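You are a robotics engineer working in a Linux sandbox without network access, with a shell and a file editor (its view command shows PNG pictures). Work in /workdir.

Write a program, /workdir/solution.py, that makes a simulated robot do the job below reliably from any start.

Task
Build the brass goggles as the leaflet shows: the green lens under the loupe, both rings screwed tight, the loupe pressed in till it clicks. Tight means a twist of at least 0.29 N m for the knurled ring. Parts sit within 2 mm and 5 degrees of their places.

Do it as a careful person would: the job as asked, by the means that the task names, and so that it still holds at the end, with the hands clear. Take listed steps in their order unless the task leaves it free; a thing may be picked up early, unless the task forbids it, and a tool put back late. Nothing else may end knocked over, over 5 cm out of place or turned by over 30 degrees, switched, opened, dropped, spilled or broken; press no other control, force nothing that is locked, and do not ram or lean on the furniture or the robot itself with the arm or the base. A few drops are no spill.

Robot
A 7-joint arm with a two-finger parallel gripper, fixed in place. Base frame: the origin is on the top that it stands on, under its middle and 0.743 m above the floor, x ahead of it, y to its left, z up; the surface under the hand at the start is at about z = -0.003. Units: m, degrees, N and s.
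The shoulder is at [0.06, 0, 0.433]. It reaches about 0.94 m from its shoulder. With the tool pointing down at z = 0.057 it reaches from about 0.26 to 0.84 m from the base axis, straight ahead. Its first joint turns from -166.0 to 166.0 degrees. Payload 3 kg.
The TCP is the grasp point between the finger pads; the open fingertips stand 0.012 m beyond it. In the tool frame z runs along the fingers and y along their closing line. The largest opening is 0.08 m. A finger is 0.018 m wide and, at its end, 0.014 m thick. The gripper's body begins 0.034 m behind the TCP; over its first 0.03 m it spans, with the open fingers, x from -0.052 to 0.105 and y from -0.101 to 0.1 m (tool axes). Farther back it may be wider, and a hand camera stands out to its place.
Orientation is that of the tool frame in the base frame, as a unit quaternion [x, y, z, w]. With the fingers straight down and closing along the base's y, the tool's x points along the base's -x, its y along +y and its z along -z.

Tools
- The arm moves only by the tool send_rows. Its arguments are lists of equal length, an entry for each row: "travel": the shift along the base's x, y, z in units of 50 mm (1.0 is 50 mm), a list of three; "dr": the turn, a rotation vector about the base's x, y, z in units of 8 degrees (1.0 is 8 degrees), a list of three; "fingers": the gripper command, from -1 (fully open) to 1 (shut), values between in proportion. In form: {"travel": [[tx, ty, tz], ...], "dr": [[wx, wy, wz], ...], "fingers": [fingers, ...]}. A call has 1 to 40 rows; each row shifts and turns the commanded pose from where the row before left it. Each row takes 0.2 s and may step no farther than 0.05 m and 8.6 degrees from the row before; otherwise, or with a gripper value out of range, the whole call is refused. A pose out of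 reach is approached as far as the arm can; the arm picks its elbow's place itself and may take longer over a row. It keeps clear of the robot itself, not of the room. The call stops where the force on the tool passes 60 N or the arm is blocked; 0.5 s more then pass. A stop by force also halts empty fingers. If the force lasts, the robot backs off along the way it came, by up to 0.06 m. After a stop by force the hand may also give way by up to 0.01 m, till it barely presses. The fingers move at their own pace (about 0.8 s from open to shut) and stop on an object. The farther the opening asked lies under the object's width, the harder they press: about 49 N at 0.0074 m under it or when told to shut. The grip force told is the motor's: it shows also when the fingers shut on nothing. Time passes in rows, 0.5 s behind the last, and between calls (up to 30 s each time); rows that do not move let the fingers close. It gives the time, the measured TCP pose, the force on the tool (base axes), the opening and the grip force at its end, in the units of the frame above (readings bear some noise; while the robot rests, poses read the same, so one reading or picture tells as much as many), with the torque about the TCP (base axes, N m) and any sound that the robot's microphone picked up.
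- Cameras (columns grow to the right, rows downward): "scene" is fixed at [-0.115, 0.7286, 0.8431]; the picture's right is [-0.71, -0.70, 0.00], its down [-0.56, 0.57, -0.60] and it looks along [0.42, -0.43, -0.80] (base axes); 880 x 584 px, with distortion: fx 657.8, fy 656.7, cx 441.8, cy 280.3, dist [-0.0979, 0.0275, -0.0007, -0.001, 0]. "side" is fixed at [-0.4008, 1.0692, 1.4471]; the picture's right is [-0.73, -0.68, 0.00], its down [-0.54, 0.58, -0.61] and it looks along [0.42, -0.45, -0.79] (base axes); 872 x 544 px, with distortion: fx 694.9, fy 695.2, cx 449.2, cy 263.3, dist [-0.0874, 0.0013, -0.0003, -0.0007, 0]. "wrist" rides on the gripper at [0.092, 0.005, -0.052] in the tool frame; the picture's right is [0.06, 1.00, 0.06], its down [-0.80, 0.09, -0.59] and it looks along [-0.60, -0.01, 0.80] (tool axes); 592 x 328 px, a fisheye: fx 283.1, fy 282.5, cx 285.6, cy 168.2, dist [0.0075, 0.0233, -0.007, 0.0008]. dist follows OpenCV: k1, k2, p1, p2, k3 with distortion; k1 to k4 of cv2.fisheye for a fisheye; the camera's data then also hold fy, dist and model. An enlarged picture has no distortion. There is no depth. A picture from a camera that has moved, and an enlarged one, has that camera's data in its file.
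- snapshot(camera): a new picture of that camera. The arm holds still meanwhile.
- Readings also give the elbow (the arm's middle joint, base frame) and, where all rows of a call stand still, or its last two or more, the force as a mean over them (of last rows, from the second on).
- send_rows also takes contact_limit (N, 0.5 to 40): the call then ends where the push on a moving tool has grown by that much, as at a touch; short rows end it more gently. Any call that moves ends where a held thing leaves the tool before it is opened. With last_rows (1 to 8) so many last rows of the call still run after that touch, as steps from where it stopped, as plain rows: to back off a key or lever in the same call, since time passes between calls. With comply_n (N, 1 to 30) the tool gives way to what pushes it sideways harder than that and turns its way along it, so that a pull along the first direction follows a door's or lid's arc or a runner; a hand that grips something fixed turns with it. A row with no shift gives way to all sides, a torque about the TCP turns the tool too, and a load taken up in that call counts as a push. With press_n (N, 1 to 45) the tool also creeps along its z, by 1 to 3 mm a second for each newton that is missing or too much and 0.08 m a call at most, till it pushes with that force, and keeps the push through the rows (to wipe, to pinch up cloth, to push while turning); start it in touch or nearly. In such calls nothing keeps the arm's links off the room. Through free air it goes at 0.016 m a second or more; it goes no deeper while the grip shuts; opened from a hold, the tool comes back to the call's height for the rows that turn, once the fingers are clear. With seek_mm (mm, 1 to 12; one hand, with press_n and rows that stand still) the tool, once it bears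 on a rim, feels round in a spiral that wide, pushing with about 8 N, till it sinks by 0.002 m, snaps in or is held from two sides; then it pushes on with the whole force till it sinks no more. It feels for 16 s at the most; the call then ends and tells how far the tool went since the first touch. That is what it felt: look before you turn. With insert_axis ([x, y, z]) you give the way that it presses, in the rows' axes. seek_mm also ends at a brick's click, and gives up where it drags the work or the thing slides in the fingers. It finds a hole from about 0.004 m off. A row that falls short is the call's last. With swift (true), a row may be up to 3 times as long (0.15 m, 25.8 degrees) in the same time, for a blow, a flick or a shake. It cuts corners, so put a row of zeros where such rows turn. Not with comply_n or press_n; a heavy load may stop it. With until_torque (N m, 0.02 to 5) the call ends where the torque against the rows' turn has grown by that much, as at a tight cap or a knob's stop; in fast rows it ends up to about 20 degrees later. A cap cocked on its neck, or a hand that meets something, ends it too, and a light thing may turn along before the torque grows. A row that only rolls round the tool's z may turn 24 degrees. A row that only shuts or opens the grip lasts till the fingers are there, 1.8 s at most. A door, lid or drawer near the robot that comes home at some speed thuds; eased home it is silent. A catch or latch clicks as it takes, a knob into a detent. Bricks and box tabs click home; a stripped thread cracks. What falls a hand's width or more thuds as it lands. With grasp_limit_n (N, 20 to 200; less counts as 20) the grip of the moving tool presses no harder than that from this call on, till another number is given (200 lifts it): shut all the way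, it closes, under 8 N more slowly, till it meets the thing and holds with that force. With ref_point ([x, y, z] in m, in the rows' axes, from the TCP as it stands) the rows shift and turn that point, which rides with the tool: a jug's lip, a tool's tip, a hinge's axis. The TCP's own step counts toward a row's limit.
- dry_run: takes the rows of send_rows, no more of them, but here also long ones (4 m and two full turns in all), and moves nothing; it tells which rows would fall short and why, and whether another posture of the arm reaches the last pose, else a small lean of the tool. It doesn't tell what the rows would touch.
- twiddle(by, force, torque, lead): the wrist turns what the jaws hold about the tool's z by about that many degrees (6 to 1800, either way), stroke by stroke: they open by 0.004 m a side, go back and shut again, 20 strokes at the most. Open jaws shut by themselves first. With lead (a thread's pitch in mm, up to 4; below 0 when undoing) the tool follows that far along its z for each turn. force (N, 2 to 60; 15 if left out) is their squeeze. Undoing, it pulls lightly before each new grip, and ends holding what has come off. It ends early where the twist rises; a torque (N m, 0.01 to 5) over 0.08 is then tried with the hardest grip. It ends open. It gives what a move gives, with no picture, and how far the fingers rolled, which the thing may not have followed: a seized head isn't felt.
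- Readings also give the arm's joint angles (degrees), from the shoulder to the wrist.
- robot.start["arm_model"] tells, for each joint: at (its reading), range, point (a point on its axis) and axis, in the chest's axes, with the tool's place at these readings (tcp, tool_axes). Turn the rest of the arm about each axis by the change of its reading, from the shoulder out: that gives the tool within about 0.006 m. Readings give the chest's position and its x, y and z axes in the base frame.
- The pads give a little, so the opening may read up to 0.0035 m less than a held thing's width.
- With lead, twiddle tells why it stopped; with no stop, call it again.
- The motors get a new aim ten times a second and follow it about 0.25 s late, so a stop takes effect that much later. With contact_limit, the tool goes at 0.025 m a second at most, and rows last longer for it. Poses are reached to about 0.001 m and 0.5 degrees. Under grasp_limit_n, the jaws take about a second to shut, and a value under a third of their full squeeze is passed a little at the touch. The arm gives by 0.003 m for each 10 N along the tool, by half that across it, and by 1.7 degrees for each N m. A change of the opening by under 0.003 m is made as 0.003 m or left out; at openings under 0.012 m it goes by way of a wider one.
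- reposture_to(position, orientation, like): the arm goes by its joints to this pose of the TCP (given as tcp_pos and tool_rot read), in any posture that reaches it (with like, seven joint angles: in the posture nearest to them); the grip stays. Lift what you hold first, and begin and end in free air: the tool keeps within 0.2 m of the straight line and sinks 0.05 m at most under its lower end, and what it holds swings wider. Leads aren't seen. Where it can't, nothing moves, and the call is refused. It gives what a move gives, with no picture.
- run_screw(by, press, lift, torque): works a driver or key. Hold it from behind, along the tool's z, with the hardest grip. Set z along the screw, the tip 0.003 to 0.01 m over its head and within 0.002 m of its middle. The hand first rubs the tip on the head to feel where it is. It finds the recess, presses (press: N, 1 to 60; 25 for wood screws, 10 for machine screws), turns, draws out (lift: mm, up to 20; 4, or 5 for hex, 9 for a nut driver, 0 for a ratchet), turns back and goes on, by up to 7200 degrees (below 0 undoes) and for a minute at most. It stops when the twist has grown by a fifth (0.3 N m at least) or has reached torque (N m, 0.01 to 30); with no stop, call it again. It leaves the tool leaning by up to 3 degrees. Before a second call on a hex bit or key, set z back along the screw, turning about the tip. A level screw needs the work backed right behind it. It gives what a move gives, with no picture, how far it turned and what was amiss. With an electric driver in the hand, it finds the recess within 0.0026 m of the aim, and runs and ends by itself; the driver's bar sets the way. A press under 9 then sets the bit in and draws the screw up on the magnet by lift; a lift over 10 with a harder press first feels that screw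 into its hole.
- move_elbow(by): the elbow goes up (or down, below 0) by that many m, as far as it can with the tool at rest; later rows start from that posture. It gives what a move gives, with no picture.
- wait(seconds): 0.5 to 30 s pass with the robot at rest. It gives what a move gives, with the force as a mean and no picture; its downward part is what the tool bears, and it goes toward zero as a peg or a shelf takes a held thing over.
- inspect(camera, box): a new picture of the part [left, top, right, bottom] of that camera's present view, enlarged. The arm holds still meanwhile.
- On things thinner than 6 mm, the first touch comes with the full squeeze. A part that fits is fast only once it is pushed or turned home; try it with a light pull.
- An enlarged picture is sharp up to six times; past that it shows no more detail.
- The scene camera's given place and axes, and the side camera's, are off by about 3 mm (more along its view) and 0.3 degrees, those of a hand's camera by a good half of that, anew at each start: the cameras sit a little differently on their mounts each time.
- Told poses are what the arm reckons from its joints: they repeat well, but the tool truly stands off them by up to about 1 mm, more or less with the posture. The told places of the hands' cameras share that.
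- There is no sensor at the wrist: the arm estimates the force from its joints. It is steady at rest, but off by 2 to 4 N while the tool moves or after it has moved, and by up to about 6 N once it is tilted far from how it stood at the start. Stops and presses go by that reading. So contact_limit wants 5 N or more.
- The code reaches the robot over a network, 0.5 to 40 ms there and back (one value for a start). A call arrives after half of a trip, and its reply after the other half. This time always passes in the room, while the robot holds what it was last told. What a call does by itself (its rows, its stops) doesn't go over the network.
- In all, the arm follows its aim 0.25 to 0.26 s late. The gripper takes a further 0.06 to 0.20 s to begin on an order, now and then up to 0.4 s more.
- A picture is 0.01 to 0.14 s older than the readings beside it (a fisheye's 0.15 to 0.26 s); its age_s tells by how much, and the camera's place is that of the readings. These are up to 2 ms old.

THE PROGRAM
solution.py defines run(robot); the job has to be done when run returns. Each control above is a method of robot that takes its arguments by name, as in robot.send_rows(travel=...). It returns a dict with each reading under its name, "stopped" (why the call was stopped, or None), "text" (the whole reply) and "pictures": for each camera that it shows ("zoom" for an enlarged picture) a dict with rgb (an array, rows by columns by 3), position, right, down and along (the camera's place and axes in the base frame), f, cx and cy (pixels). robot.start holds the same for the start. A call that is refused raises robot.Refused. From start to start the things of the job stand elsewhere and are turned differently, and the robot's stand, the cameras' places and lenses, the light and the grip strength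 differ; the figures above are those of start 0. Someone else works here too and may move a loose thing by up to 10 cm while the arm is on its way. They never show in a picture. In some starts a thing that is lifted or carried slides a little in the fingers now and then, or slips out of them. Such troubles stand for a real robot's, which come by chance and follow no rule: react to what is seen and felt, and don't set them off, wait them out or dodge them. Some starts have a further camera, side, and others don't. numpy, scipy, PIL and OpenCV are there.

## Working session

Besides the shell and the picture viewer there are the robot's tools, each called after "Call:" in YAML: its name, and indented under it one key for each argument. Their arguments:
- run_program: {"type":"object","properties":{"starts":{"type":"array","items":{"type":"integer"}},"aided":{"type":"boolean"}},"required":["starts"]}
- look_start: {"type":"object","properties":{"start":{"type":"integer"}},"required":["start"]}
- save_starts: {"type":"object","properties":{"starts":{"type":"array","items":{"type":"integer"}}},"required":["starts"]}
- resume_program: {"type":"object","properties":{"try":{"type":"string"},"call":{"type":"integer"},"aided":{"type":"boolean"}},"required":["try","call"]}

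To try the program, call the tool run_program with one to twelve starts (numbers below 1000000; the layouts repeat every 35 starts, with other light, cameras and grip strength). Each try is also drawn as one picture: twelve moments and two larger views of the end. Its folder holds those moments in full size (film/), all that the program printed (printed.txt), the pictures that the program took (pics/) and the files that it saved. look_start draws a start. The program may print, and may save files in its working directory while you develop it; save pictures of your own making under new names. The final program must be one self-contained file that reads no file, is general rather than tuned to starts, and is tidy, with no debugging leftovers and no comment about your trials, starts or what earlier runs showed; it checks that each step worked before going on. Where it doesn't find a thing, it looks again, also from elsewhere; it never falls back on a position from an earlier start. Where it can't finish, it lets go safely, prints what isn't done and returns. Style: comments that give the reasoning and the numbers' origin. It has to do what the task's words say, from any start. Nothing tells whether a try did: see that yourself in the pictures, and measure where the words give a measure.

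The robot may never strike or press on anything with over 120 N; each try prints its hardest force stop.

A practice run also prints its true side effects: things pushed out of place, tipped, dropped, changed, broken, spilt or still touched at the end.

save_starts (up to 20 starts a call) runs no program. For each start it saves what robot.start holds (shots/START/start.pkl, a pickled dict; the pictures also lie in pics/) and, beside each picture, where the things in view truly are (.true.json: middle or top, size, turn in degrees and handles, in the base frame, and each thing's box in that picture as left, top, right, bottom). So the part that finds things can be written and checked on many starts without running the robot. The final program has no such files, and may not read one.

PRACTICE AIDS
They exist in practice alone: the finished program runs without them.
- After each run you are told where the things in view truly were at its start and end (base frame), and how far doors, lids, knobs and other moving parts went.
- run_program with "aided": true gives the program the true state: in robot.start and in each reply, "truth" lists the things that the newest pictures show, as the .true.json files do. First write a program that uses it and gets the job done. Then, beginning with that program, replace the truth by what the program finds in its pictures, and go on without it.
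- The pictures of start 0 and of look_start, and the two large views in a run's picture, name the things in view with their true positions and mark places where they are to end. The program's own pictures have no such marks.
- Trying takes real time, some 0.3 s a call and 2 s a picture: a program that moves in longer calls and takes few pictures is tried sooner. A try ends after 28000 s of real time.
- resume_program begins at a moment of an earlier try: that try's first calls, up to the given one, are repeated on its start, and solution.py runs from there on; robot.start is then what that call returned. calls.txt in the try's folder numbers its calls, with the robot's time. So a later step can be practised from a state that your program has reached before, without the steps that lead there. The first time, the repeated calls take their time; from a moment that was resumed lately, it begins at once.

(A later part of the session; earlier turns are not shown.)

```bash
cd /workdir && cat src/p3_vision.py
```

```text
# ---------------------------------------------------------------------------------------
# Seeing
# ---------------------------------------------------------------------------------------

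RANDOM = np.random.default_rng(0)


def camera_pose(picture):
    axes = np.transpose([picture["right"], picture["down"], picture["along"]])
    return pose(picture["position"], Rotation.from_matrix(axes).as_matrix())


def sample(image, pixels, outside=0):
    """The image's values at (column, row) positions."""
    flat = pixels.astype(np.float32).clip(-9, 9999).reshape(-1, 2)
    table = np.pad(flat, ((0, 1024 - len(flat) % 1024), (0, 0))).reshape(-1, 1024, 2)
    values = cv2.remap(image, table, None, cv2.INTER_LINEAR, borderValue=(outside,) * 3)
    values = values.reshape((-1,) + image.shape[2:])[:len(flat)].astype(np.float32)
    return values.reshape(pixels.shape[:-1] + image.shape[2:])


def cells_from(mask):
    """Each cell's distance from the nearest one that is set."""
    return cv2.distanceTransform((~mask).astype(np.uint8), cv2.DIST_L2, cv2.DIST_MASK_PRECISE)


class Camera:
    """The hand camera: its fisheye lens, its told place on the tool, and that place's error."""

    def __init__(self, picture, tool):
        self.lens = picture
        self.size = np.array(picture["rgb"].shape[1::-1])
        self.mount = inverse(tool) @ camera_pose(picture)
        self.error = pose()
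        self.hand = hand_balls(self.mount[:3, 3])

    def pixels(self, rays):
        """Where rays, given in the camera's frame, show in a plain picture."""
        lens = self.lens
        angle = np.arctan2(length(rays[..., :2]), rays[..., 2])
        angle = angle * np.polyval(np.r_[lens["dist"][::-1], 1], angle ** 2)
        return (unit(rays[..., :2]) * angle[..., None] * (lens["f"], lens["fy"])
                + (lens["cx"], lens["cy"]))

    def straightened(self, picture):
        """A plain picture as a pinhole camera would have taken it."""
        half = (self.size * (0.75, 0.8)).astype(int)
        columns, rows = np.meshgrid(np.arange(-half[0], half[0]), np.arange(-half[1], half[1]))
        source = self.pixels(np.dstack([columns, rows, np.full(rows.shape, picture["f"])]))
        rgb = cv2.remap(picture["rgb"], source.astype(np.float32), None, cv2.INTER_CUBIC,
                        borderMode=cv2.BORDER_REPLICATE)
        covered = ((source > 1) & (source < self.size - 2)).all(-1)
        return dict(picture, rgb=rgb, cx=half[0], cy=half[1], covered=covered)

    def box(self, tool, point, radius):
        """The part of the plain picture that shows a ball."""
        centre = carried(inverse(tool @ self.mount), point)
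        around = unit(np.column_stack(grid(*[(-1, 0, 1)] * 3)).astype(float))
        pixels = self.pixels(centre + radius * around)
        low = np.clip(pixels.min(0), 0, self.size - 40)
        return np.r_[low, np.clip(pixels.max(0), low + 40, self.size)].astype(int).tolist()


class View:
    """A pinhole picture of the hand camera, with the hand itself masked out."""
    SMOOTHING = 0.8     # pixels, against the grain

    def __init__(self, camera, picture, opening):
        self.camera, self.told, self.opening = camera, camera_pose(picture), opening
        self.tool = self.told @ inverse(camera.mount)
        self.focal, self.centre = picture["f"], np.array([picture["cx"], picture["cy"]])
        self.rgb = cv2.GaussianBlur(picture["rgb"], (0, 0), self.SMOOTHING)
        self.valid = picture.get("covered", np.ones(self.rgb.shape[:2])).astype(np.uint8)
        hand = np.vstack([finger_balls(opening), camera.hand[camera.hand[:, 2] > -45 * MM]])
        centres = carried(self.tool, hand[:, :3])
        depths = carried(inverse(self.pose), centres)[:, 2]
        for pixel, radius in zip(self.project(centres), (hand[:, 3] + MM) * self.focal / depths):
            cv2.circle(self.valid, tuple(int(value) for value in pixel), int(radius) + 1, 0, -1)
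        self.fields, self.from_known = {}, np.inf

    def without(self, things):
        """A copy in which these things' edges don't count, so that no other can borrow them."""
        view, drawn = copy.copy(self), np.zeros_like(self.valid)
        for thing in things:
            _, _, pixels, normals = visible_edges(self, thing, ())
            along = normals[:, ::-1] * (1, -1) * 2 * MM * self.pixels_per_metre(thing.middle)
            dashes = np.stack([pixels - along, pixels + along], 1).round().astype(np.int32)
            cv2.polylines(drawn, list(dashes), False, 1)
        view.fields, view.from_known = {}, cells_from(drawn > 0).clip(0, 255).astype(np.uint8)
        return view

    @property
    def pose(self):
        return self.told @ self.camera.error

    def project(self, points):
        lens = pose(rotation=np.column_stack([self.focal * X, self.focal * Y, (*self.centre, 1)]))
        local = carried(lens @ inverse(self.pose), points)
        depth = np.maximum(local[..., 2], MM)
        return np.stack([local[..., 0] / depth, local[..., 1] / depth], -1)

    def rays(self, pixels):
        flat = (pixels - self.centre) / self.focal
        return unit(np.c_[flat, np.ones(len(flat))]) @ self.pose[:3, :3].T

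    def pixels_per_metre(self, point):
        return self.focal / max(carried(inverse(self.pose), point)[2], 0.03)

    def sees(self, points):
        return sample(self.valid, self.project(points)) > 0.99

    def on_surface(self, points, directions, radii):
        """Edge samples with the rods' flanks moved to where this view has them."""
        sideways = unit(np.cross(directions, points - self.pose[:3, 3]))
        return points + radii[..., None] * sideways

    def edges_at(self, pixels, blur):
        """Each pixel's edge as a vector at twice the edge's angle, so that light-to-dark and
        dark-to-light agree. Its length nears 1 for any clear edge, however strong."""
        blur = max(round(blur), self.SMOOTHING + 0.01)
        if blur not in self.fields:
            image = cv2.GaussianBlur(np.sqrt(self.rgb, dtype=np.float32), (0, 0),
                                     np.sqrt(blur ** 2 - self.SMOOTHING ** 2))
            down, right = np.gradient(np.moveaxis(image, -1, 0).copy(), axis=(1, 2))
            field = np.dstack([(down ** 2 - right ** 2).sum(0), -2 * (down * right).sum(0)])
            faint = (0.35 / (blur + 0.7)) ** 2           # a step of about 10 grey levels
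            counted = self.valid * (self.from_known > 1.5 * blur + 1)
            field *= (counted / (length(field) + faint))[..., None]
            self.fields[blur] = (128.5 + 127 * field).astype(np.uint8)      # bytes save memory
        return (sample(self.fields[blur], pixels, outside=128) - 128) / 127


def outline_scores(views, outline, places, size, slack):
    """How well an outline lies on edges of the views at each pose: 1 at best, about 0 by
    chance. An edge within `slack` of the outline still counts."""
    scores, batches = [], len(places) * len(outline) // 20000 + 1
    scales = np.broadcast_to(size * MM, len(places))[:, None]
    for batch, scale in zip(np.array_split(places, batches), np.array_split(scales, batches)):
        points = carried(batch, outline[:, :3] * scale[..., None])
        directions = carried(pose(rotation=batch[:, :3, :3]), outline[:, 3:6])
        middles = points.mean(1)
        total, seen = np.zeros((2, len(batch)))
        for view in views:
            shown = view.sees(middles)
            if not shown.any():
                continue
            along = directions[shown]
            surface = view.on_surface(points[shown], along, outline[:, 6] * scale[shown])
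            pixels = view.project(surface)
            x, y = np.moveaxis(unit(view.project(surface + MM * along) - pixels), -1, 0)
            blur = 0.6 * slack * view.pixels_per_metre(middles[shown].mean(0))
            field = view.edges_at(pixels, blur)
            total[shown] += (field[..., 0] * (x * x - y * y) + field[..., 1] * 2 * x * y).mean(1)
            seen[shown] += sample(view.valid, pixels).mean(1)
        scores.append(total / np.maximum(seen, min(len(views), 3) * 0.8))
    return np.concatenate(scores)


def nudged(thing, changes):
    """The thing's pose shifted along, and turned about, base axes through its middle."""
    middle = thing.middle
    return pose(middle + changes[..., :3]) @ turn(changes[..., 3:6]) @ pose(-middle) @ thing.pose


def freedom(across=0.0, up=0.0, tilt=0.0, spin=0.0, size=0.0):
    """How far a guess may be off: mm across and up, degrees of tilt and spin, share of size."""
    return np.array([across * MM, across * MM, up * MM, tilt, tilt, spin, size])


def polish(views, thing, outline, spread, slack):
    """Improves a rough guess by random trials that narrow down; gives (score, thing)."""
    for narrowing in 0.65 ** np.arange(6):
        changes = RANDOM.normal(size=(300, 7)) * spread * narrowing
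        changes[0] = 0
        places, sizes = nudged(thing, changes), thing.size * (1 + changes[:, 6])
        scores = outline_scores(views, outline, places, sizes, slack * max(narrowing, 0.3))
        thing = Thing(thing.shape, places[scores.argmax()], sizes[scores.argmax()])
    return scores.max(), thing


def visible_edges(view, thing, others):
    """Which of a thing's edge samples this view shows; their points, pixels and normals."""
    edges = thing.shape.edges
    directions = edges[:, 3:6] @ thing.pose[:3, :3].T
    points = view.on_surface(carried(thing.pose, edges[:, :3] * thing.scale), directions,
                             edges[:, 6] * thing.scale)
    steps = np.r_[0, 0.3, 0.6, 1:12, 12:70:2] * MM
    paths = points[:, None] + steps[:, None] * unit(view.pose[:3, 3] - points)[:, None]
    shown = np.ones(len(points), bool) if thing.shape is PAD else view.sees(points)
    for blocker in (thing, *others):
        shown[shown] = blocker.distance(paths[shown]).min(1) > -0.08 * MM
    points, pixels = points[shown], view.project(points[shown])
    along = unit(view.project(points + MM * directions[shown]) - pixels)
    return shown, points, pixels, along[:, ::-1] * (1, -1)


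class Match:
    """For each visible edge point of a thing, the nearest clear edge in a view."""

    def __init__(self, view, thing, others, slack):
        _, points, pixels, self.normals = visible_edges(view, thing, others)
        self.view, self.local = view, thing.local(points)
        self.zoom = view.pixels_per_metre(thing.middle)
        window = max(slack * self.zoom, 2.5)
        offsets = np.arange(-window - 1.5, window + 1.6, 0.5)
        across = pixels[:, None] + offsets[:, None] * self.normals[:, None]
        along = (self.normals[:, ::-1] * (1, -1))[:, None]
        profile = np.mean([sample(view.rgb, across + k * along) for k in (-1.5, 0, 1.5)], 0)
        step = length(profile[:, 4:] - profile[:, :-4])
        peak = (step[:, 1:-1] >= step[:, 2:]) & (step[:, 1:-1] >= step[:, :-2])
        contrast = step[:, 1:-1] / (profile[:, 3:-3].mean(-1) + 20)
        clear = peak * contrast ** 2 / (contrast ** 2 + 0.06 ** 2)
        best = (clear * np.exp(-(offsets[3:-3] / window) ** 2)).argmax(1)
        self.targets = pixels + offsets[3:-3][best, None] * self.normals
        self.weights = clear[np.arange(len(best)), best]

    def misses(self, thing):
        """How far off its matched edge each point of the thing lies."""
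        pixels = self.view.project(carried(thing.pose, self.local * thing.scale))
        return ((pixels - self.targets) * self.normals).sum(1) / self.zoom


def settle(pairs_for, spread, slack, others=(), given=None):
    """Finds the changes at which the (view, thing) pairs of pairs_for(changes) lie on their
    edges: robust least squares, in a window that narrows from `slack` to a third of a mm.
    Edges are matched anew in each round, unless matches are `given`. Gives the changes and
    the share of edge points that found an edge."""
    free = np.diag(spread)[spread > 0]
    amounts = np.zeros(len(free))
    for window in np.r_[np.geomspace(slack, 0.35 * MM, 7), 0.35 * MM]:
        matches = given or [Match(*pair, others, window) for pair in pairs_for(amounts @ free)]
        clear = np.concatenate([match.weights for match in matches])

        def misses(trial):
            pairs = zip(matches, pairs_for(trial @ free))
            return np.concatenate([match.misses(thing) for match, (_, thing) in pairs])

        noise = max(window / 4, 0.1 * MM)
        now = misses(amounts)
        slopes = np.array([misses(amounts + step) - now for step in np.eye(len(free)) / 100]) * 100
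        change = np.zeros(len(free))
        for _ in range(4):
            # Neighbouring points err alike, so that about ten of them count as one.
            weights = clear / (noise ** 2 + (now + change @ slopes) ** 2) / 10
            change = -np.linalg.solve(slopes * weights @ slopes.T + np.eye(len(free)),
                                      slopes * weights @ now + amounts)
        amounts = amounts + change
    found = (clear > 0.4) & (np.abs(misses(amounts)) < 0.25 * MM)
    return amounts @ free, found.sum() / max(len(found), 40)


def changed(thing, changes):
    return Thing(thing.shape, nudged(thing, changes), thing.size * (1 + changes[6]))


def with_strays(spread, views):
    """The arm's told poses stray by up to 1 mm with its posture, so that each of several views
    gets a shift of its own, behind the thing's seven changes."""
    return np.r_[spread, np.full(3 * len(views), 0.5 * MM * (len(views) > 1))]


def as_seen(views, thing, changes):
    thing = changed(thing, changes)
    return [(view, thing.at(pose(stray) @ thing.pose))
            for view, stray in zip(views, changes[7:].reshape(-1, 3))]


def fit(views, guess, spread, others=(), tries=12):
    """Lays a thing exactly on its edges; gives (share of edges found, thing). Edges that lie
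    close together trap the fit, so it begins afresh until most of them are found."""
    others = [other for other in others if other.distance(guess.middle) < 0.07]
    shown = np.any([visible_edges(view, guess, others)[0] for view in views], 0)
    if shown.sum() < 20:
        return 0, guess
    outline = guess.shape.edges[shown][::shown.sum() // 120 + 1]
    best_share, best, start = 0, guess, guess
    for attempt in range(tries):
        changes, share = settle(lambda trial: as_seen(views, start, trial),
                                with_strays(spread, views), 1.2 * MM, others)
        if share > best_share:
            best_share, best = share, changed(start, changes)
        if best_share > 0.9 - 0.02 * attempt:
            break
        if attempt % 2:
            start = changed(best, RANDOM.normal(size=7) * np.minimum(spread, freedom(1, 1, 2, 2)))
        else:
            start = polish(views, guess, outline, spread, np.clip(spread[0], MM, 3 * MM))[1]
    return best_share, best


def calibrate(camera, pad_views, frame_views, frame):
    """Finds the camera's error on its bracket together with the frame's pose and size. The
    pads, whose place on the tool is known, fix its shift; the frame's views fix its turn."""
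    pads = [(view, Thing(PAD, view.tool @ pose(side * (view.opening / 2 + PAD_HALF * MM) * Y), 1))
            for view, side in zip(pad_views, (-1, 1))]
    # Each view is fitted by itself first, which tells surely which edge is which.
    frames = [(view, fit([view], frame, freedom(1.5, 1.5, 0.2, 0.3))[1]) for view in frame_views]
    matches = [Match(*pair, (), 0.35 * MM) for pair in pads + frames] if frames else None

    def pairs_for(trial):
        camera.error = pose(trial[-6:-3]) @ turn(trial[-3:])
        return pads + as_seen(frame_views, frame, trial)

    # The stated error is a good half of 3 mm (more along the view) and of 0.3 degrees.
    spread = np.r_[with_strays(freedom(3, 3, 0, 2, 0.03), frame_views),
                   1.7 * MM, 1.7 * MM, 3 * MM, 0.17, 0.17, 0.17]
    changes, share = settle(pairs_for, spread, 5 * MM, given=matches)
    pairs_for(changes)
    return share, changed(frame, changes)


def ranged_edges(view, neighbours, pixels):
    """Points in space for a view's edge pixels: each is tried, with the colours to both its
    sides, at every distance along its ray against the neighbouring views."""
    angle = np.radians(bearing(view.edges_at(pixels, 1))) / 2
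    trio = [pixels + k * np.c_[-np.sin(angle), np.cos(angle)] for k in (-2, 0, 2)]
    rays = np.stack([view.rays(each) for each in trio], 1)
    own = np.log(np.stack([sample(view.rgb, each) for each in trio], 1)[:, None] + 20)
    own -= own.mean((2, 3), keepdims=True)
    eye = view.pose[:3, 3]
    farthest = np.minimum((eye[2] + 0.04) / -rays[:, 1, 2], 1.2)
    ranges = 1 / np.linspace(1 / 0.2, 1 / farthest, 150).T
    points = eye + ranges[..., None, None] * rays[:, None]
    tolerance = 0.3 * np.abs(own[:, :, 0] - own[:, :, 2]).mean(-1) + 0.01
    votes = np.zeros(ranges.shape)
    for other in neighbours:
        there = other.project(points)
        seen = np.log(sample(other.rgb, there) + 20)
        unlike = np.abs(seen - seen.mean((2, 3), keepdims=True) - own).mean((2, 3))
        votes += (1 - unlike / tolerance).clip(0) * sample(other.valid, there[:, :, 1])
    return points[np.arange(len(points)), votes.argmax(1), 1][votes.max(1) > 0.9]


def edge_cloud(views):
    """Points on the edges of whatever stands on the bench; a point is kept if three views
    come to it, each by itself."""
    eyes, clouds = np.array([view.pose[:3, 3] for view in views]), []
    for view, eye in zip(views, eyes):
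        rows, columns = np.nonzero(cv2.Canny(view.rgb, 25, 50)
                                   * cv2.erode(view.valid, np.ones((9, 9))))
        pixels = np.c_[columns, rows][::len(rows) // 3000 + 1].astype(float)
        pixels = pixels[view.rays(pixels)[:, 2] < -0.25]
        neighbours = [views[index] for index in length(eyes - eye).argsort()[1:6]]
        clouds.append(np.vstack([np.zeros((0, 3))]
                                + [ranged_edges(view, neighbours, pixels[first:first + 100])
                                   for first in range(0, len(pixels), 100)]))
    points = np.vstack(clouds)
    near = 0.012 * cKDTree(eyes).query(points)[0]
    return points[sum(cKDTree(cloud).query(points, distance_upper_bound=near.max())[0] < near
                      for cloud in clouds) >= 3]


# Hue is the bearing of (log R/G, log G/B) taken against the bench: red is near 10, copper 35,
# brass 70 and green 145, and the boards range from pink to olive. The third figure is the
# least length of that vector; the lenses' is near 1, the copper guards' under 0.6.
COLOURS = {RED_LENS: (-25, 35, 0.62), GREEN_LENS: (115, 175, 0.3), GUARD: (10, 58, 0.12),
           RING: (52, 100, 0.15), LOUPE: (45, 100, 0.12), FRAME: (-10, 105, 0.12),
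           STAND: (-10, 105, 0.12)}


class Plan:
    """A square of the bench, divided into cells, in which to search."""
    CELL = 2 * MM

    def __init__(self, centre, radius):
        self.steps = np.arange(0, 2 * radius, self.CELL)
        self.corner = centre - (radius, radius, 0)

    def points(self, rows, columns, heights=0):
        return self.corner + np.stack(np.meshgrid(self.steps[rows], self.steps[columns], heights,
                                                  indexing="ij"), -1)

    def lookup(self, cells, points):
        return sample(cells, (points - self.corner)[..., 1::-1] / self.CELL)

    def relief(self, things):
        """How high the things stand over each cell."""
        heights = np.zeros((len(self.steps),) * 2, np.float32)
        layers = np.arange(1, 60, 2) * MM
        for thing in things:
            rows, columns = (np.flatnonzero(np.abs(self.steps - at) < thing.extent)
                             for at in (thing.middle - self.corner)[:2])
            tops = ((thing.distance(self.points(rows, columns, layers)) < 0) * layers).max(-1)
            heights[np.ix_(rows, columns)] = np.maximum(heights[np.ix_(rows, columns)], tops)
        return heights

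    def patches(self, shape, known):
        """The cells that a shape may cover."""
        return np.ones((len(self.steps),) * 2, bool)


class ColourPlan(Plan):
    """A plan with the bench's colours as from straight above, merged from several views."""

    def __init__(self, centre, radius, views):
        super().__init__(centre, radius)
        every = np.arange(len(self.steps))
        strips = [self.merged(views, self.points(rows, every, 8 * MM)[:, :, 0])
                  for rows in np.array_split(every, 30)]
        tint, count = (np.concatenate(each) for each in zip(*strips))
        # What most views show is mostly grey bench, which gives the light's and the camera's cast.
        cast = np.median(tint[count > 0.7 * count.max()], 0)
        self.tint = np.where(count[..., None] > 0, tint - cast, 0)

    @staticmethod
    def merged(views, points):
        """The median tint at each point, and how many views look down on it."""
        layers = []
        for view in views:
            colour = np.log(sample(view.rgb, view.project(points)) + 10)
            shown = view.sees(points) & (unit(points - view.pose[:3, 3])[..., 2] < -0.55)
            layers.append(np.where(shown[..., None], -np.diff(colour), np.inf))
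        layers = np.sort(layers, 0)
        count = np.isfinite(layers[..., 0]).sum(0)
        middles = np.stack([(count - 1).clip(0) // 2, count // 2])[..., None]
        return np.take_along_axis(layers, middles, 0).mean(0), count

    def patches(self, shape, known):
        """The cells in or beside patches of the shape's colour that no known thing accounts
        for; only the long loupe comes to lie across low things."""
        first_hue, last_hue, strength = COLOURS[shape]
        hue = bearing(self.tint)
        mask = (length(self.tint) > strength) & (hue > first_hue) & (hue < last_hue)
        taken = self.relief([each for each in known if shape is not LOUPE or each.shape is JIG])
        # Patches over 13 cm across are boxes or floor; the widest thing sought measures 9 cm.
        core = cells_from(~mask) * self.CELL > 0.065
        mask &= (cells_from(core) * self.CELL > 0.065) & (cells_from(taken > 0) > 4)
        return cells_from(mask) <= 2


def resting_turns(shape, thorough):
    """The orientations in which a shape may lie, and which of them need a prop."""
    if shape is LOUPE:
        tilts = (0, 60, 75, 90, 103, 120) if thorough else (75, 90, 103)
        spins = np.outer((-1, 1), (52, LOUPE_ROLL, 100, 125) if thorough else LOUPE_ROLL)
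        heading, tilt, spin = grid(np.arange(0, 360, 12), tilts, spins)
        propped = (tilt != 90) | (np.abs(spin) != LOUPE_ROLL)
    elif shape in ROUND:
        tilts = (15, 30, 45, 65, 90) if thorough else 90
        heading, tilt, spin = (np.r_[0, each] for each in grid(np.arange(0, 360, 18), tilts, 0))
        propped = tilt % 90 > 0
    else:
        heading, tilt, spin = grid(np.arange(0, 360, 7.5), 0, 0)
        propped = tilt > 0
    return turn(np.outer(heading, Z)) @ turn(np.outer(tilt, -Y)) @ turn(np.outer(spin, Z)), propped


def resting_poses(plan, shape, size, known, step, thorough):
    """Yields, tile by tile, the poses at which a shape would lie within its patches of the
    plan, on the bench or on the known things."""
    turns, propped = resting_turns(shape, thorough)
    turns = turns @ pose(-shape.middle * size * MM * Z)
    outline = carried(turns, shape.outline[::3, :3] * size * MM)
    body = carried(turns, shape.edges[:, :3] * size * MM)
    bare = -body[..., 2].min(1) if shape is LOUPE or shape in ROUND else -turns[:, 2, 3]
    body = body[:, ::body.shape[1] // 24]
    patches, relief = plan.patches(shape, known), plan.relief(known)
    # Between two steps a thing may just catch on a narrow top, or just miss it.
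    bounds = [blur(relief, np.ones((4, 4))) for blur in (cv2.erode, cv2.dilate)]
    cells = np.argwhere(cells_from(patches) <= (12 if shape in ROUND else 2))
    cells = cells[(cells % round(step / plan.CELL) == 0).all(1)]
    tiles = cells * plan.CELL // min(0.1, step * np.sqrt(10000 / len(turns))) @ (1, 1000)
    for tile in np.unique(tiles):
        spots = plan.corner + cells[tiles == tile] @ (X, Y) * plan.CELL
        inside = plan.lookup(patches.view(np.uint8), spots[:, None, None] + outline).mean(-1)
        spot, way = np.nonzero(inside > 0.7)
        under = [plan.lookup(bound, spots[spot, None] + body[way]) for bound in bounds]
        low, high = (np.maximum((each - body[way, :, 2]).max(1), bare[way]) for each in under)
        heights = low[:, None] + np.arange(0, 0.04, step)
        possible = (under[1].max(1) > 0) | ~propped[way]
        index, layer = np.nonzero(possible[:, None] & (heights < high[:, None] + step / 2))
        if len(index):
            yield pose(spots[spot[index]] + np.outer(heights[index, layer], Z)) @ turns[way[index]]


def nearest_views(views, point):
    around = point + 0.02 * np.array([X, -X, Y, -Y])
    return sorted(views, key=lambda view: length(view.pose[:3, 3] - point)
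                  - view.sees(around).mean())[:4]


def search(views, plan, shape, size, spread, known=(), count=4, thorough=False):
    """Guesses where a shape lies, as (score, thing), the best first."""
    step = (6 if shape in (FRAME, STAND) else 4) * MM
    slack, finds = 0.8 * step, [(np.zeros((0, 4, 4)), [])]
    views = [view.without(known) for view in views]
    for places in resting_poses(plan, shape, size, known, step, thorough):
        near = nearest_views(views, places[:, :3, 3].mean(0))
        hasty = outline_scores(near[:2], shape.outline[::2], places, size, slack)
        places = places[hasty.argsort()[-200:]]
        finds.append((places, outline_scores(near, shape.outline, places, size, slack)))
    places, scores = (np.concatenate(each) for each in zip(*finds))
    middles = carried(places, [shape.middle * size * MM * Z])[:, 0]
    guesses = []
    while len(guesses) < count and scores.max(initial=0) > 0.1:
        best = scores.argmax()
        guesses.append(polish(nearest_views(views, middles[best]), Thing(shape, places[best], size),
                              shape.outline, spread, slack))
        alike = np.flatnonzero(length(middles - middles[best]) < (0.008 if thorough else 0.03))
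        if shape not in ROUND:
            alike = alike[length(turn_between(places[alike], places[best])) < 60]
        scores[alike] = 0
    return sorted(guesses, key=lambda guess: -guess[0])
```

View /workdir/my/m170.png

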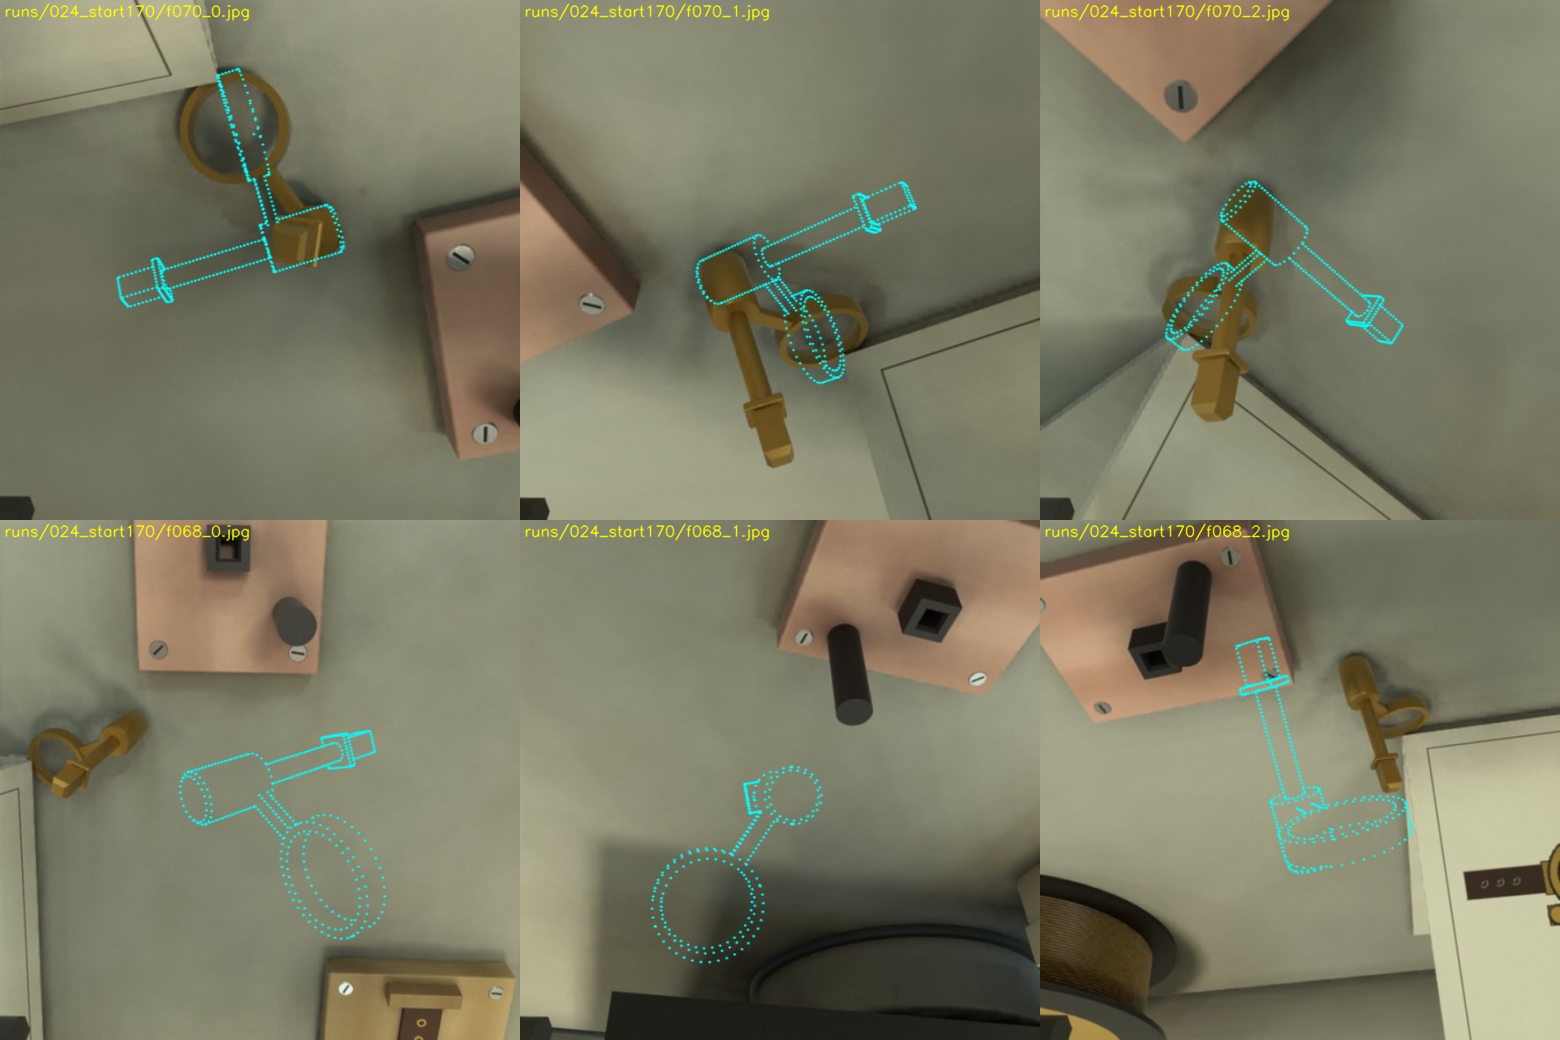

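```bash
cd /workdir
cat src/p2_shapes.py; cat dev/ed.py; cat dev/lib.py
```

```text
# ---------------------------------------------------------------------------------------
# Shapes. Their figures are in mm, measured in enlarged pictures, for a kit of size 1; all
# the pieces of one kit share a size, which is read off the goggle frame.
# ---------------------------------------------------------------------------------------

# An edge is a list of samples (point, direction, radius). A radius other than 0 marks the
# flank of a rod, which shows that far to one side of its axis from wherever it is seen.

def circle(radius, z, count, at=(0, 0)):
    angles = np.linspace(0, 2 * np.pi, count, endpoint=False)
    cos, sin, nil = np.cos(angles), np.sin(angles), np.zeros(count)
    return np.c_[at[0] + radius * cos, at[1] + radius * sin, nil + z, -sin, cos, nil, nil]


def segment(start, end, count, radius=0):
    run = np.subtract(end, start)
    points = start + np.outer((np.arange(count) + 0.5) / count, run)
    return np.c_[points, np.tile(np.r_[unit(run), radius], (count, 1))]


def flanks(radius, low, high, count, at=(0, 0)):
    return np.vstack([segment((*at, low), (*at, high), count, side * radius) for side in (-1, 1)])


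def corners(half, z, at=(0, 0), angle=0):
    signs = np.array([(1, 1), (-1, 1), (-1, -1), (1, -1)])
    return carried(pose((*at, z)) @ turn(angle * Z), np.c_[signs * half, np.zeros(4)])


def rectangle(half, z, count, at=(0, 0), angle=0):
    ends = corners(half, z, at, angle)
    return np.vstack([segment(ends[k - 1], ends[k], count) for k in range(4)])


class Tube:
    """An upright cylinder, hollow if it has a bore; `bevel` and `mouth` chamfer its top."""

    def __init__(self, low, high, radius, bore=0, at=(0, 0), bevel=0, mouth=0):
        self.figures = low, high, radius, bore, at, bevel, mouth
        rims = {(radius, low), (radius, high - bevel), (radius - bevel, high)}
        if bore:
            rims |= {(bore, low), (bore, high - mouth), (bore + mouth, high)}
        self.edges = np.vstack([circle(r, z, int(8 + 2.5 * r), at) for r, z in sorted(rims)]
                               + [flanks(radius, low, high - bevel, int(high - low) + 1, at)])

    def distance(self, points):
        low, high, radius, bore, at, bevel, mouth = self.figures
        r, z = length(points[..., :2] - at), points[..., 2]
        across = np.maximum(r - radius, bore - r) if bore else r - radius
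        chamfer = np.maximum(r - radius + bevel, bore - r + mouth if bore else -np.inf) + z - high
        return np.maximum(prism_distance(across, z, low, high), chamfer / np.sqrt(2))


class Block:
    """An upright box, turned by `angle`; with a hole it is a square socket."""

    def __init__(self, low, high, half, at=(0, 0), angle=0, hole=0):
        self.figures = low, high, np.array(half), at, turn(angle * Z)[:2, :2], hole
        uprights = zip(corners(half, low, at, angle), corners(half, high, at, angle))
        count = int(min(6 + max(half), 30))
        edges = [rectangle(half, z, count, at, angle) for z in (low, high)]
        edges += [segment(*ends, int(min(high - low, 8)) + 1) for ends in uprights]
        self.edges = np.vstack(edges + [rectangle(hole, high, count, at, angle)] * bool(hole))

    def distance(self, points):
        low, high, half, at, axes, hole = self.figures
        local = np.abs((points[..., :2] - at) @ axes)
        across = prism_distance(local[..., 0] - half[0], local[..., 1], -half[1], half[1])
        if hole:
            across = np.maximum(across, hole - local.max(-1))
        return prism_distance(across, points[..., 2], low, high)


def prism_distance(across, z, low, high):
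    """Signed distance from a prism, given the signed distance from its footprint."""
    along = np.maximum(low - z, z - high)
    outside = np.hypot(np.maximum(across, 0), np.maximum(along, 0))
    return outside + np.minimum(np.maximum(across, along), 0)


class Shape:
    """Solids, a few bold edges by which to search for them, and the height of their middle."""

    def __init__(self, name, middle, solids, outline):
        self.name, self.middle, self.solids = name, middle, solids
        self.outline = np.vstack(outline)
        self.edges = np.vstack([solid.edges for solid in solids])
        self.extent = length(self.edges[:, :3] - middle * Z).max()


class Thing:
    """A shape of some size at some pose."""

    def __init__(self, shape, place, size):
        self.shape, self.pose, self.size = shape, place, size
        self.scale = size * MM
        self.middle, self.extent = self.point(0, 0, shape.middle), shape.extent * self.scale

    def at(self, place):
        return Thing(self.shape, place, self.size)

    @property
    def tilt(self):
        return angle_between(self.pose[:3, 2], Z)

    def flipped(self):
        return self.at(self.pose @ pose(2 * self.shape.middle * self.scale * Z) @ turn(180 * X))

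    def point(self, *local):
        return carried(self.pose, np.multiply(local, self.scale))

    def points(self):
        return carried(self.pose, self.shape.edges[:, :3] * self.scale)

    def local(self, points):
        return carried(inverse(self.pose), points) / self.scale

    def distance(self, points):
        local = self.local(points)
        return self.scale * np.min([solid.distance(local) for solid in self.shape.solids], 0)


def lens_shape(name):
    solids = [Tube(1, 16, 19, bore=16.4, bevel=1), Tube(0, 15.2, 16.4)]
    return Shape(name, 8, solids, [circle(18.7, 15.3, 24), flanks(19, 2, 14, 3)])


# The round parts stand on z = 0.
RED_LENS, GREEN_LENS = lens_shape("red lens"), lens_shape("green lens")
GUARD = Shape("lens guard", 5.5,
              [Tube(0, 11, 22.45, bore=19.45, bevel=0.6), Tube(8.5, 11, 9, bore=6.9)],
              [circle(22.3, 10.6, 20), circle(19.45, 11, 20), flanks(22.45, 1, 10, 2)])
SPOKES = np.vstack([segment(inner[:3], outer[:3], 5, side) for side in (-0.9, 0.9)
                    for inner, outer in zip(circle(10, 10, 6), circle(18.5, 10, 6))])
RING = Shape("knurled ring", 9.5,
             [Tube(0, 17.5, 26, bore=23.6), Tube(16.5, 19, 25.25, bore=19.75)],
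             [circle(25.6, 18.5, 20), circle(19.75, 19, 20), flanks(26, 2, 16, 3)])
ROUND = (RED_LENS, GREEN_LENS, GUARD, RING)

# The loupe stands on the tip of its square peg and holds its lens out along x.
# By itself it lies on its knob and on the rim of its lens, which is rolled to either side.
LOUPE_LENGTH, KNOB_RADIUS, PEG_LENGTH, LOUPE_ROLL = 57.5, 6.25, 10.5, 78
LOUPE = Shape("loupe", 36,
              [Tube(39.2, LOUPE_LENGTH, KNOB_RADIUS, bevel=0.8),           # knob
               Tube(12, 39.2, 2.5),                                        # stem
               Block(PEG_LENGTH, 12, (4.3, 4.3), angle=45),                # collar
               Block(0.7, PEG_LENGTH, (2.95, 2.95), angle=45),             # peg
               Block(41, 43.5, (6.5, 1.9), at=(12.3, 0)),                  # arm
               Tube(39.6, 44.6, 12.9, bore=10.9, at=(31.1, 0))],           # rim of the lens
              [flanks(KNOB_RADIUS, 40, 57, 4), flanks(2.5, 13, 39, 4), flanks(3.2, 1, 10, 2)]
              + [circle(5.6, z, 6) for z in (39.2, LOUPE_LENGTH)] + [circle(2.5, 0, 4)]
              + [circle(12.9, z, 10, at=(31.1, 0)) for z in (39.6, 44.6)])

# The frame lies in its jig, whose board is 12 thick; z = 0 is the bench, x runs along the strap.
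CUPS = [(38, 0), (-38, 0)]       # the first is the one beside the loupe's socket
LEDGE, CUP_TOP, SOCKET_AT, SOCKET_TOP = 30, 38, (61.45, 23.45), 27.8
BOARD_HALF = (128, 41)
FRAME = Shape("goggle frame", 28,
              [Tube(17, CUP_TOP, 22.5, bore=19.3, at=cup, mouth=0.85) for cup in CUPS]
              + [Tube(17, LEDGE, 19.3, bore=16.8, at=cup) for cup in CUPS]
              + [Block(12.6, SOCKET_TOP, (6.1, 6.1), at=SOCKET_AT, hole=4)],
              [circle(radius, CUP_TOP, 16, cup) for cup in CUPS for radius in (19.8, 22.5)]
              + [rectangle(BOARD_HALF, 12, 5)]
              + [rectangle(half, SOCKET_TOP, 2, SOCKET_AT) for half in (3.4, 6.1)])
JIG = Shape("jig", 10, [Block(0, 12, BOARD_HALF), Block(12, 20, (48, 31)),      # board, rails,
                        Block(12, 20, (124, 15)), Block(12, 25, (68, 10))],     # strap, lugs
            [rectangle(BOARD_HALF, 12, 5)])

# The loupe's stand: a plate with a square socket in its middle and a post under the lens.
STAND_HALF, STAND_SOCKET_TOP, POST_AT = (43.6, 33.7), 23.8, (-22, -22)
STAND = Shape("loupe stand", 20,
              [Block(0, 12.2, STAND_HALF), Block(12.2, STAND_SOCKET_TOP, (7.3, 7.3), hole=4.3),
               Tube(12.2, 52.1, 6, at=POST_AT)],
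              [rectangle(STAND_HALF, 12.2, 5), rectangle(7.3, STAND_SOCKET_TOP, 3),
               circle(6, 52.1, 8, POST_AT), flanks(6, 14, 50, 4, POST_AT)])

# The raised plate that the robot is bolted to, in the base frame.
PLATE = Thing(Shape("plate", 51, [Block(0, 102, (173, 175))], [rectangle((173, 175), 102, 5)]),
              pose((-0.027, 0.044, 0)), 1)

# A finger's black pad about its own middle, which lies PAD_HALF beyond half the opening.
FULL_OPENING, TIP, PAD_HALF = 0.08, 12 * MM, 4.72
PAD = Shape("pad", 0, [Block(-5.6, 9.6, (8.85, PAD_HALF))], [rectangle((8.85, PAD_HALF), -5.6, 4)])


def balls(radius, xs, ys, zs):
    """Rows of (x, y, z, radius) on a lattice."""
    return np.column_stack(grid(xs, ys, zs, [radius])) * MM


def finger_balls(opening):
    """Balls that fill both fingers, in the tool frame: 18 wide and 14 thick along the pad,
    flaring to 21 by 27 at the root."""
    ys = opening / 2 / MM + np.linspace(0, 14, 5)
    layers = [balls(0, np.linspace(-9, 9, 5), np.r_[ys, -ys], [12])]
    for z in np.linspace(9, -34, 10):
        flare = np.clip((-5 - z) / 25, 0, 1)
        ys = opening / 2 / MM + np.linspace(3, 11 + 13 * flare, 3)
        layers.append(balls(3, np.linspace(-1, 1, 3) * (6 + 1.5 * flare), np.r_[ys, -ys], [z]))
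    return np.vstack(layers)


def hand_balls(camera):
    """Balls that fill the rest of the hand, given the camera's place in the tool frame."""
    x, y, z = camera / MM
    return np.vstack(
        [balls(8, [-11, 0, 11], np.linspace(-94, 94, 21), [-42]),       # body
         balls(23, [0], np.linspace(-80, 80, 11), [-64]),
         balls(30, [0], np.linspace(-75, 75, 9), [-92]),
         balls(8, [-45, -34], [-9, 9], [-56, -68, -80]),                # box on its back
         balls(19, [x - 1], [y - 7, y + 7], [z - 11]),                  # camera
         balls(27, [0], [-62, 62], [-130]),                             # handle and cable
         balls(50, [0], [0], np.linspace(-130, -280, 7))]               # wrist
        + [balls(9, [x - back], [y], [z - 12 - 0.45 * back]) for back in (24, 36, 48)])  # stalk

def sub(f,*pairs):
    import glob
    f=glob.glob('/workdir/src/'+f+'*')[0]; s=open(f).read()
    for a,b in zip(pairs[::2],pairs[1::2]):
        assert s.count(a)==1,(f,a,s.count(a)); s=s.replace(a,b)
    open(f,'w').write(s)
def between(f,a,b,new):
    import glob
    f=glob.glob('/workdir/src/'+f+'*')[0]; s=open(f).read(); assert s.count(a)==1,a
    i=s.index(a); j=s.index(b,i+1) if b else len(s); open(f,'w').write(s[:i]+new+s[j:])
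import sys,pickle,glob,time,json
sys.path.insert(0,'/workdir/dev'); from mont import mont
for _f in sorted(glob.glob('/workdir/src/p*.py')): exec(compile(open(_f).read(),_f,'exec'))
np.set_printoptions(suppress=True,precision=3,linewidth=170)
def load(d):
    D=pickle.load(open(d+'/log.pkl','rb')); S=D['start']
    cam=Camera(S['pictures']['wrist'],pose(S['tcp_pos'],Rotation.from_quat(S['tool_rot']).as_matrix()))
    tr={}
    for l in D['log']:
        for t in l.get('truth') or []: tr[(t['name'],tuple(t['centre']))]=t
    return D,cam,list(tr.values())
def mkview(cam,l): return View(cam,cam.straightened(l['pic']) if 'dist' in l['pic'] else l['pic'],l['w'])
def draw(view,things,others=()):
    im=view.rgb[:,:,::-1].astype(np.uint8).copy(); im[view.valid<.5]=im[view.valid<.5]*.7
    for t in things:
        for u in visible_edges(view,t,others)[2]: cv2.circle(im,(int(u[0]*16),int(u[1]*16)),14,(255,255,0),-1,cv2.LINE_AA,4)
    return im
```

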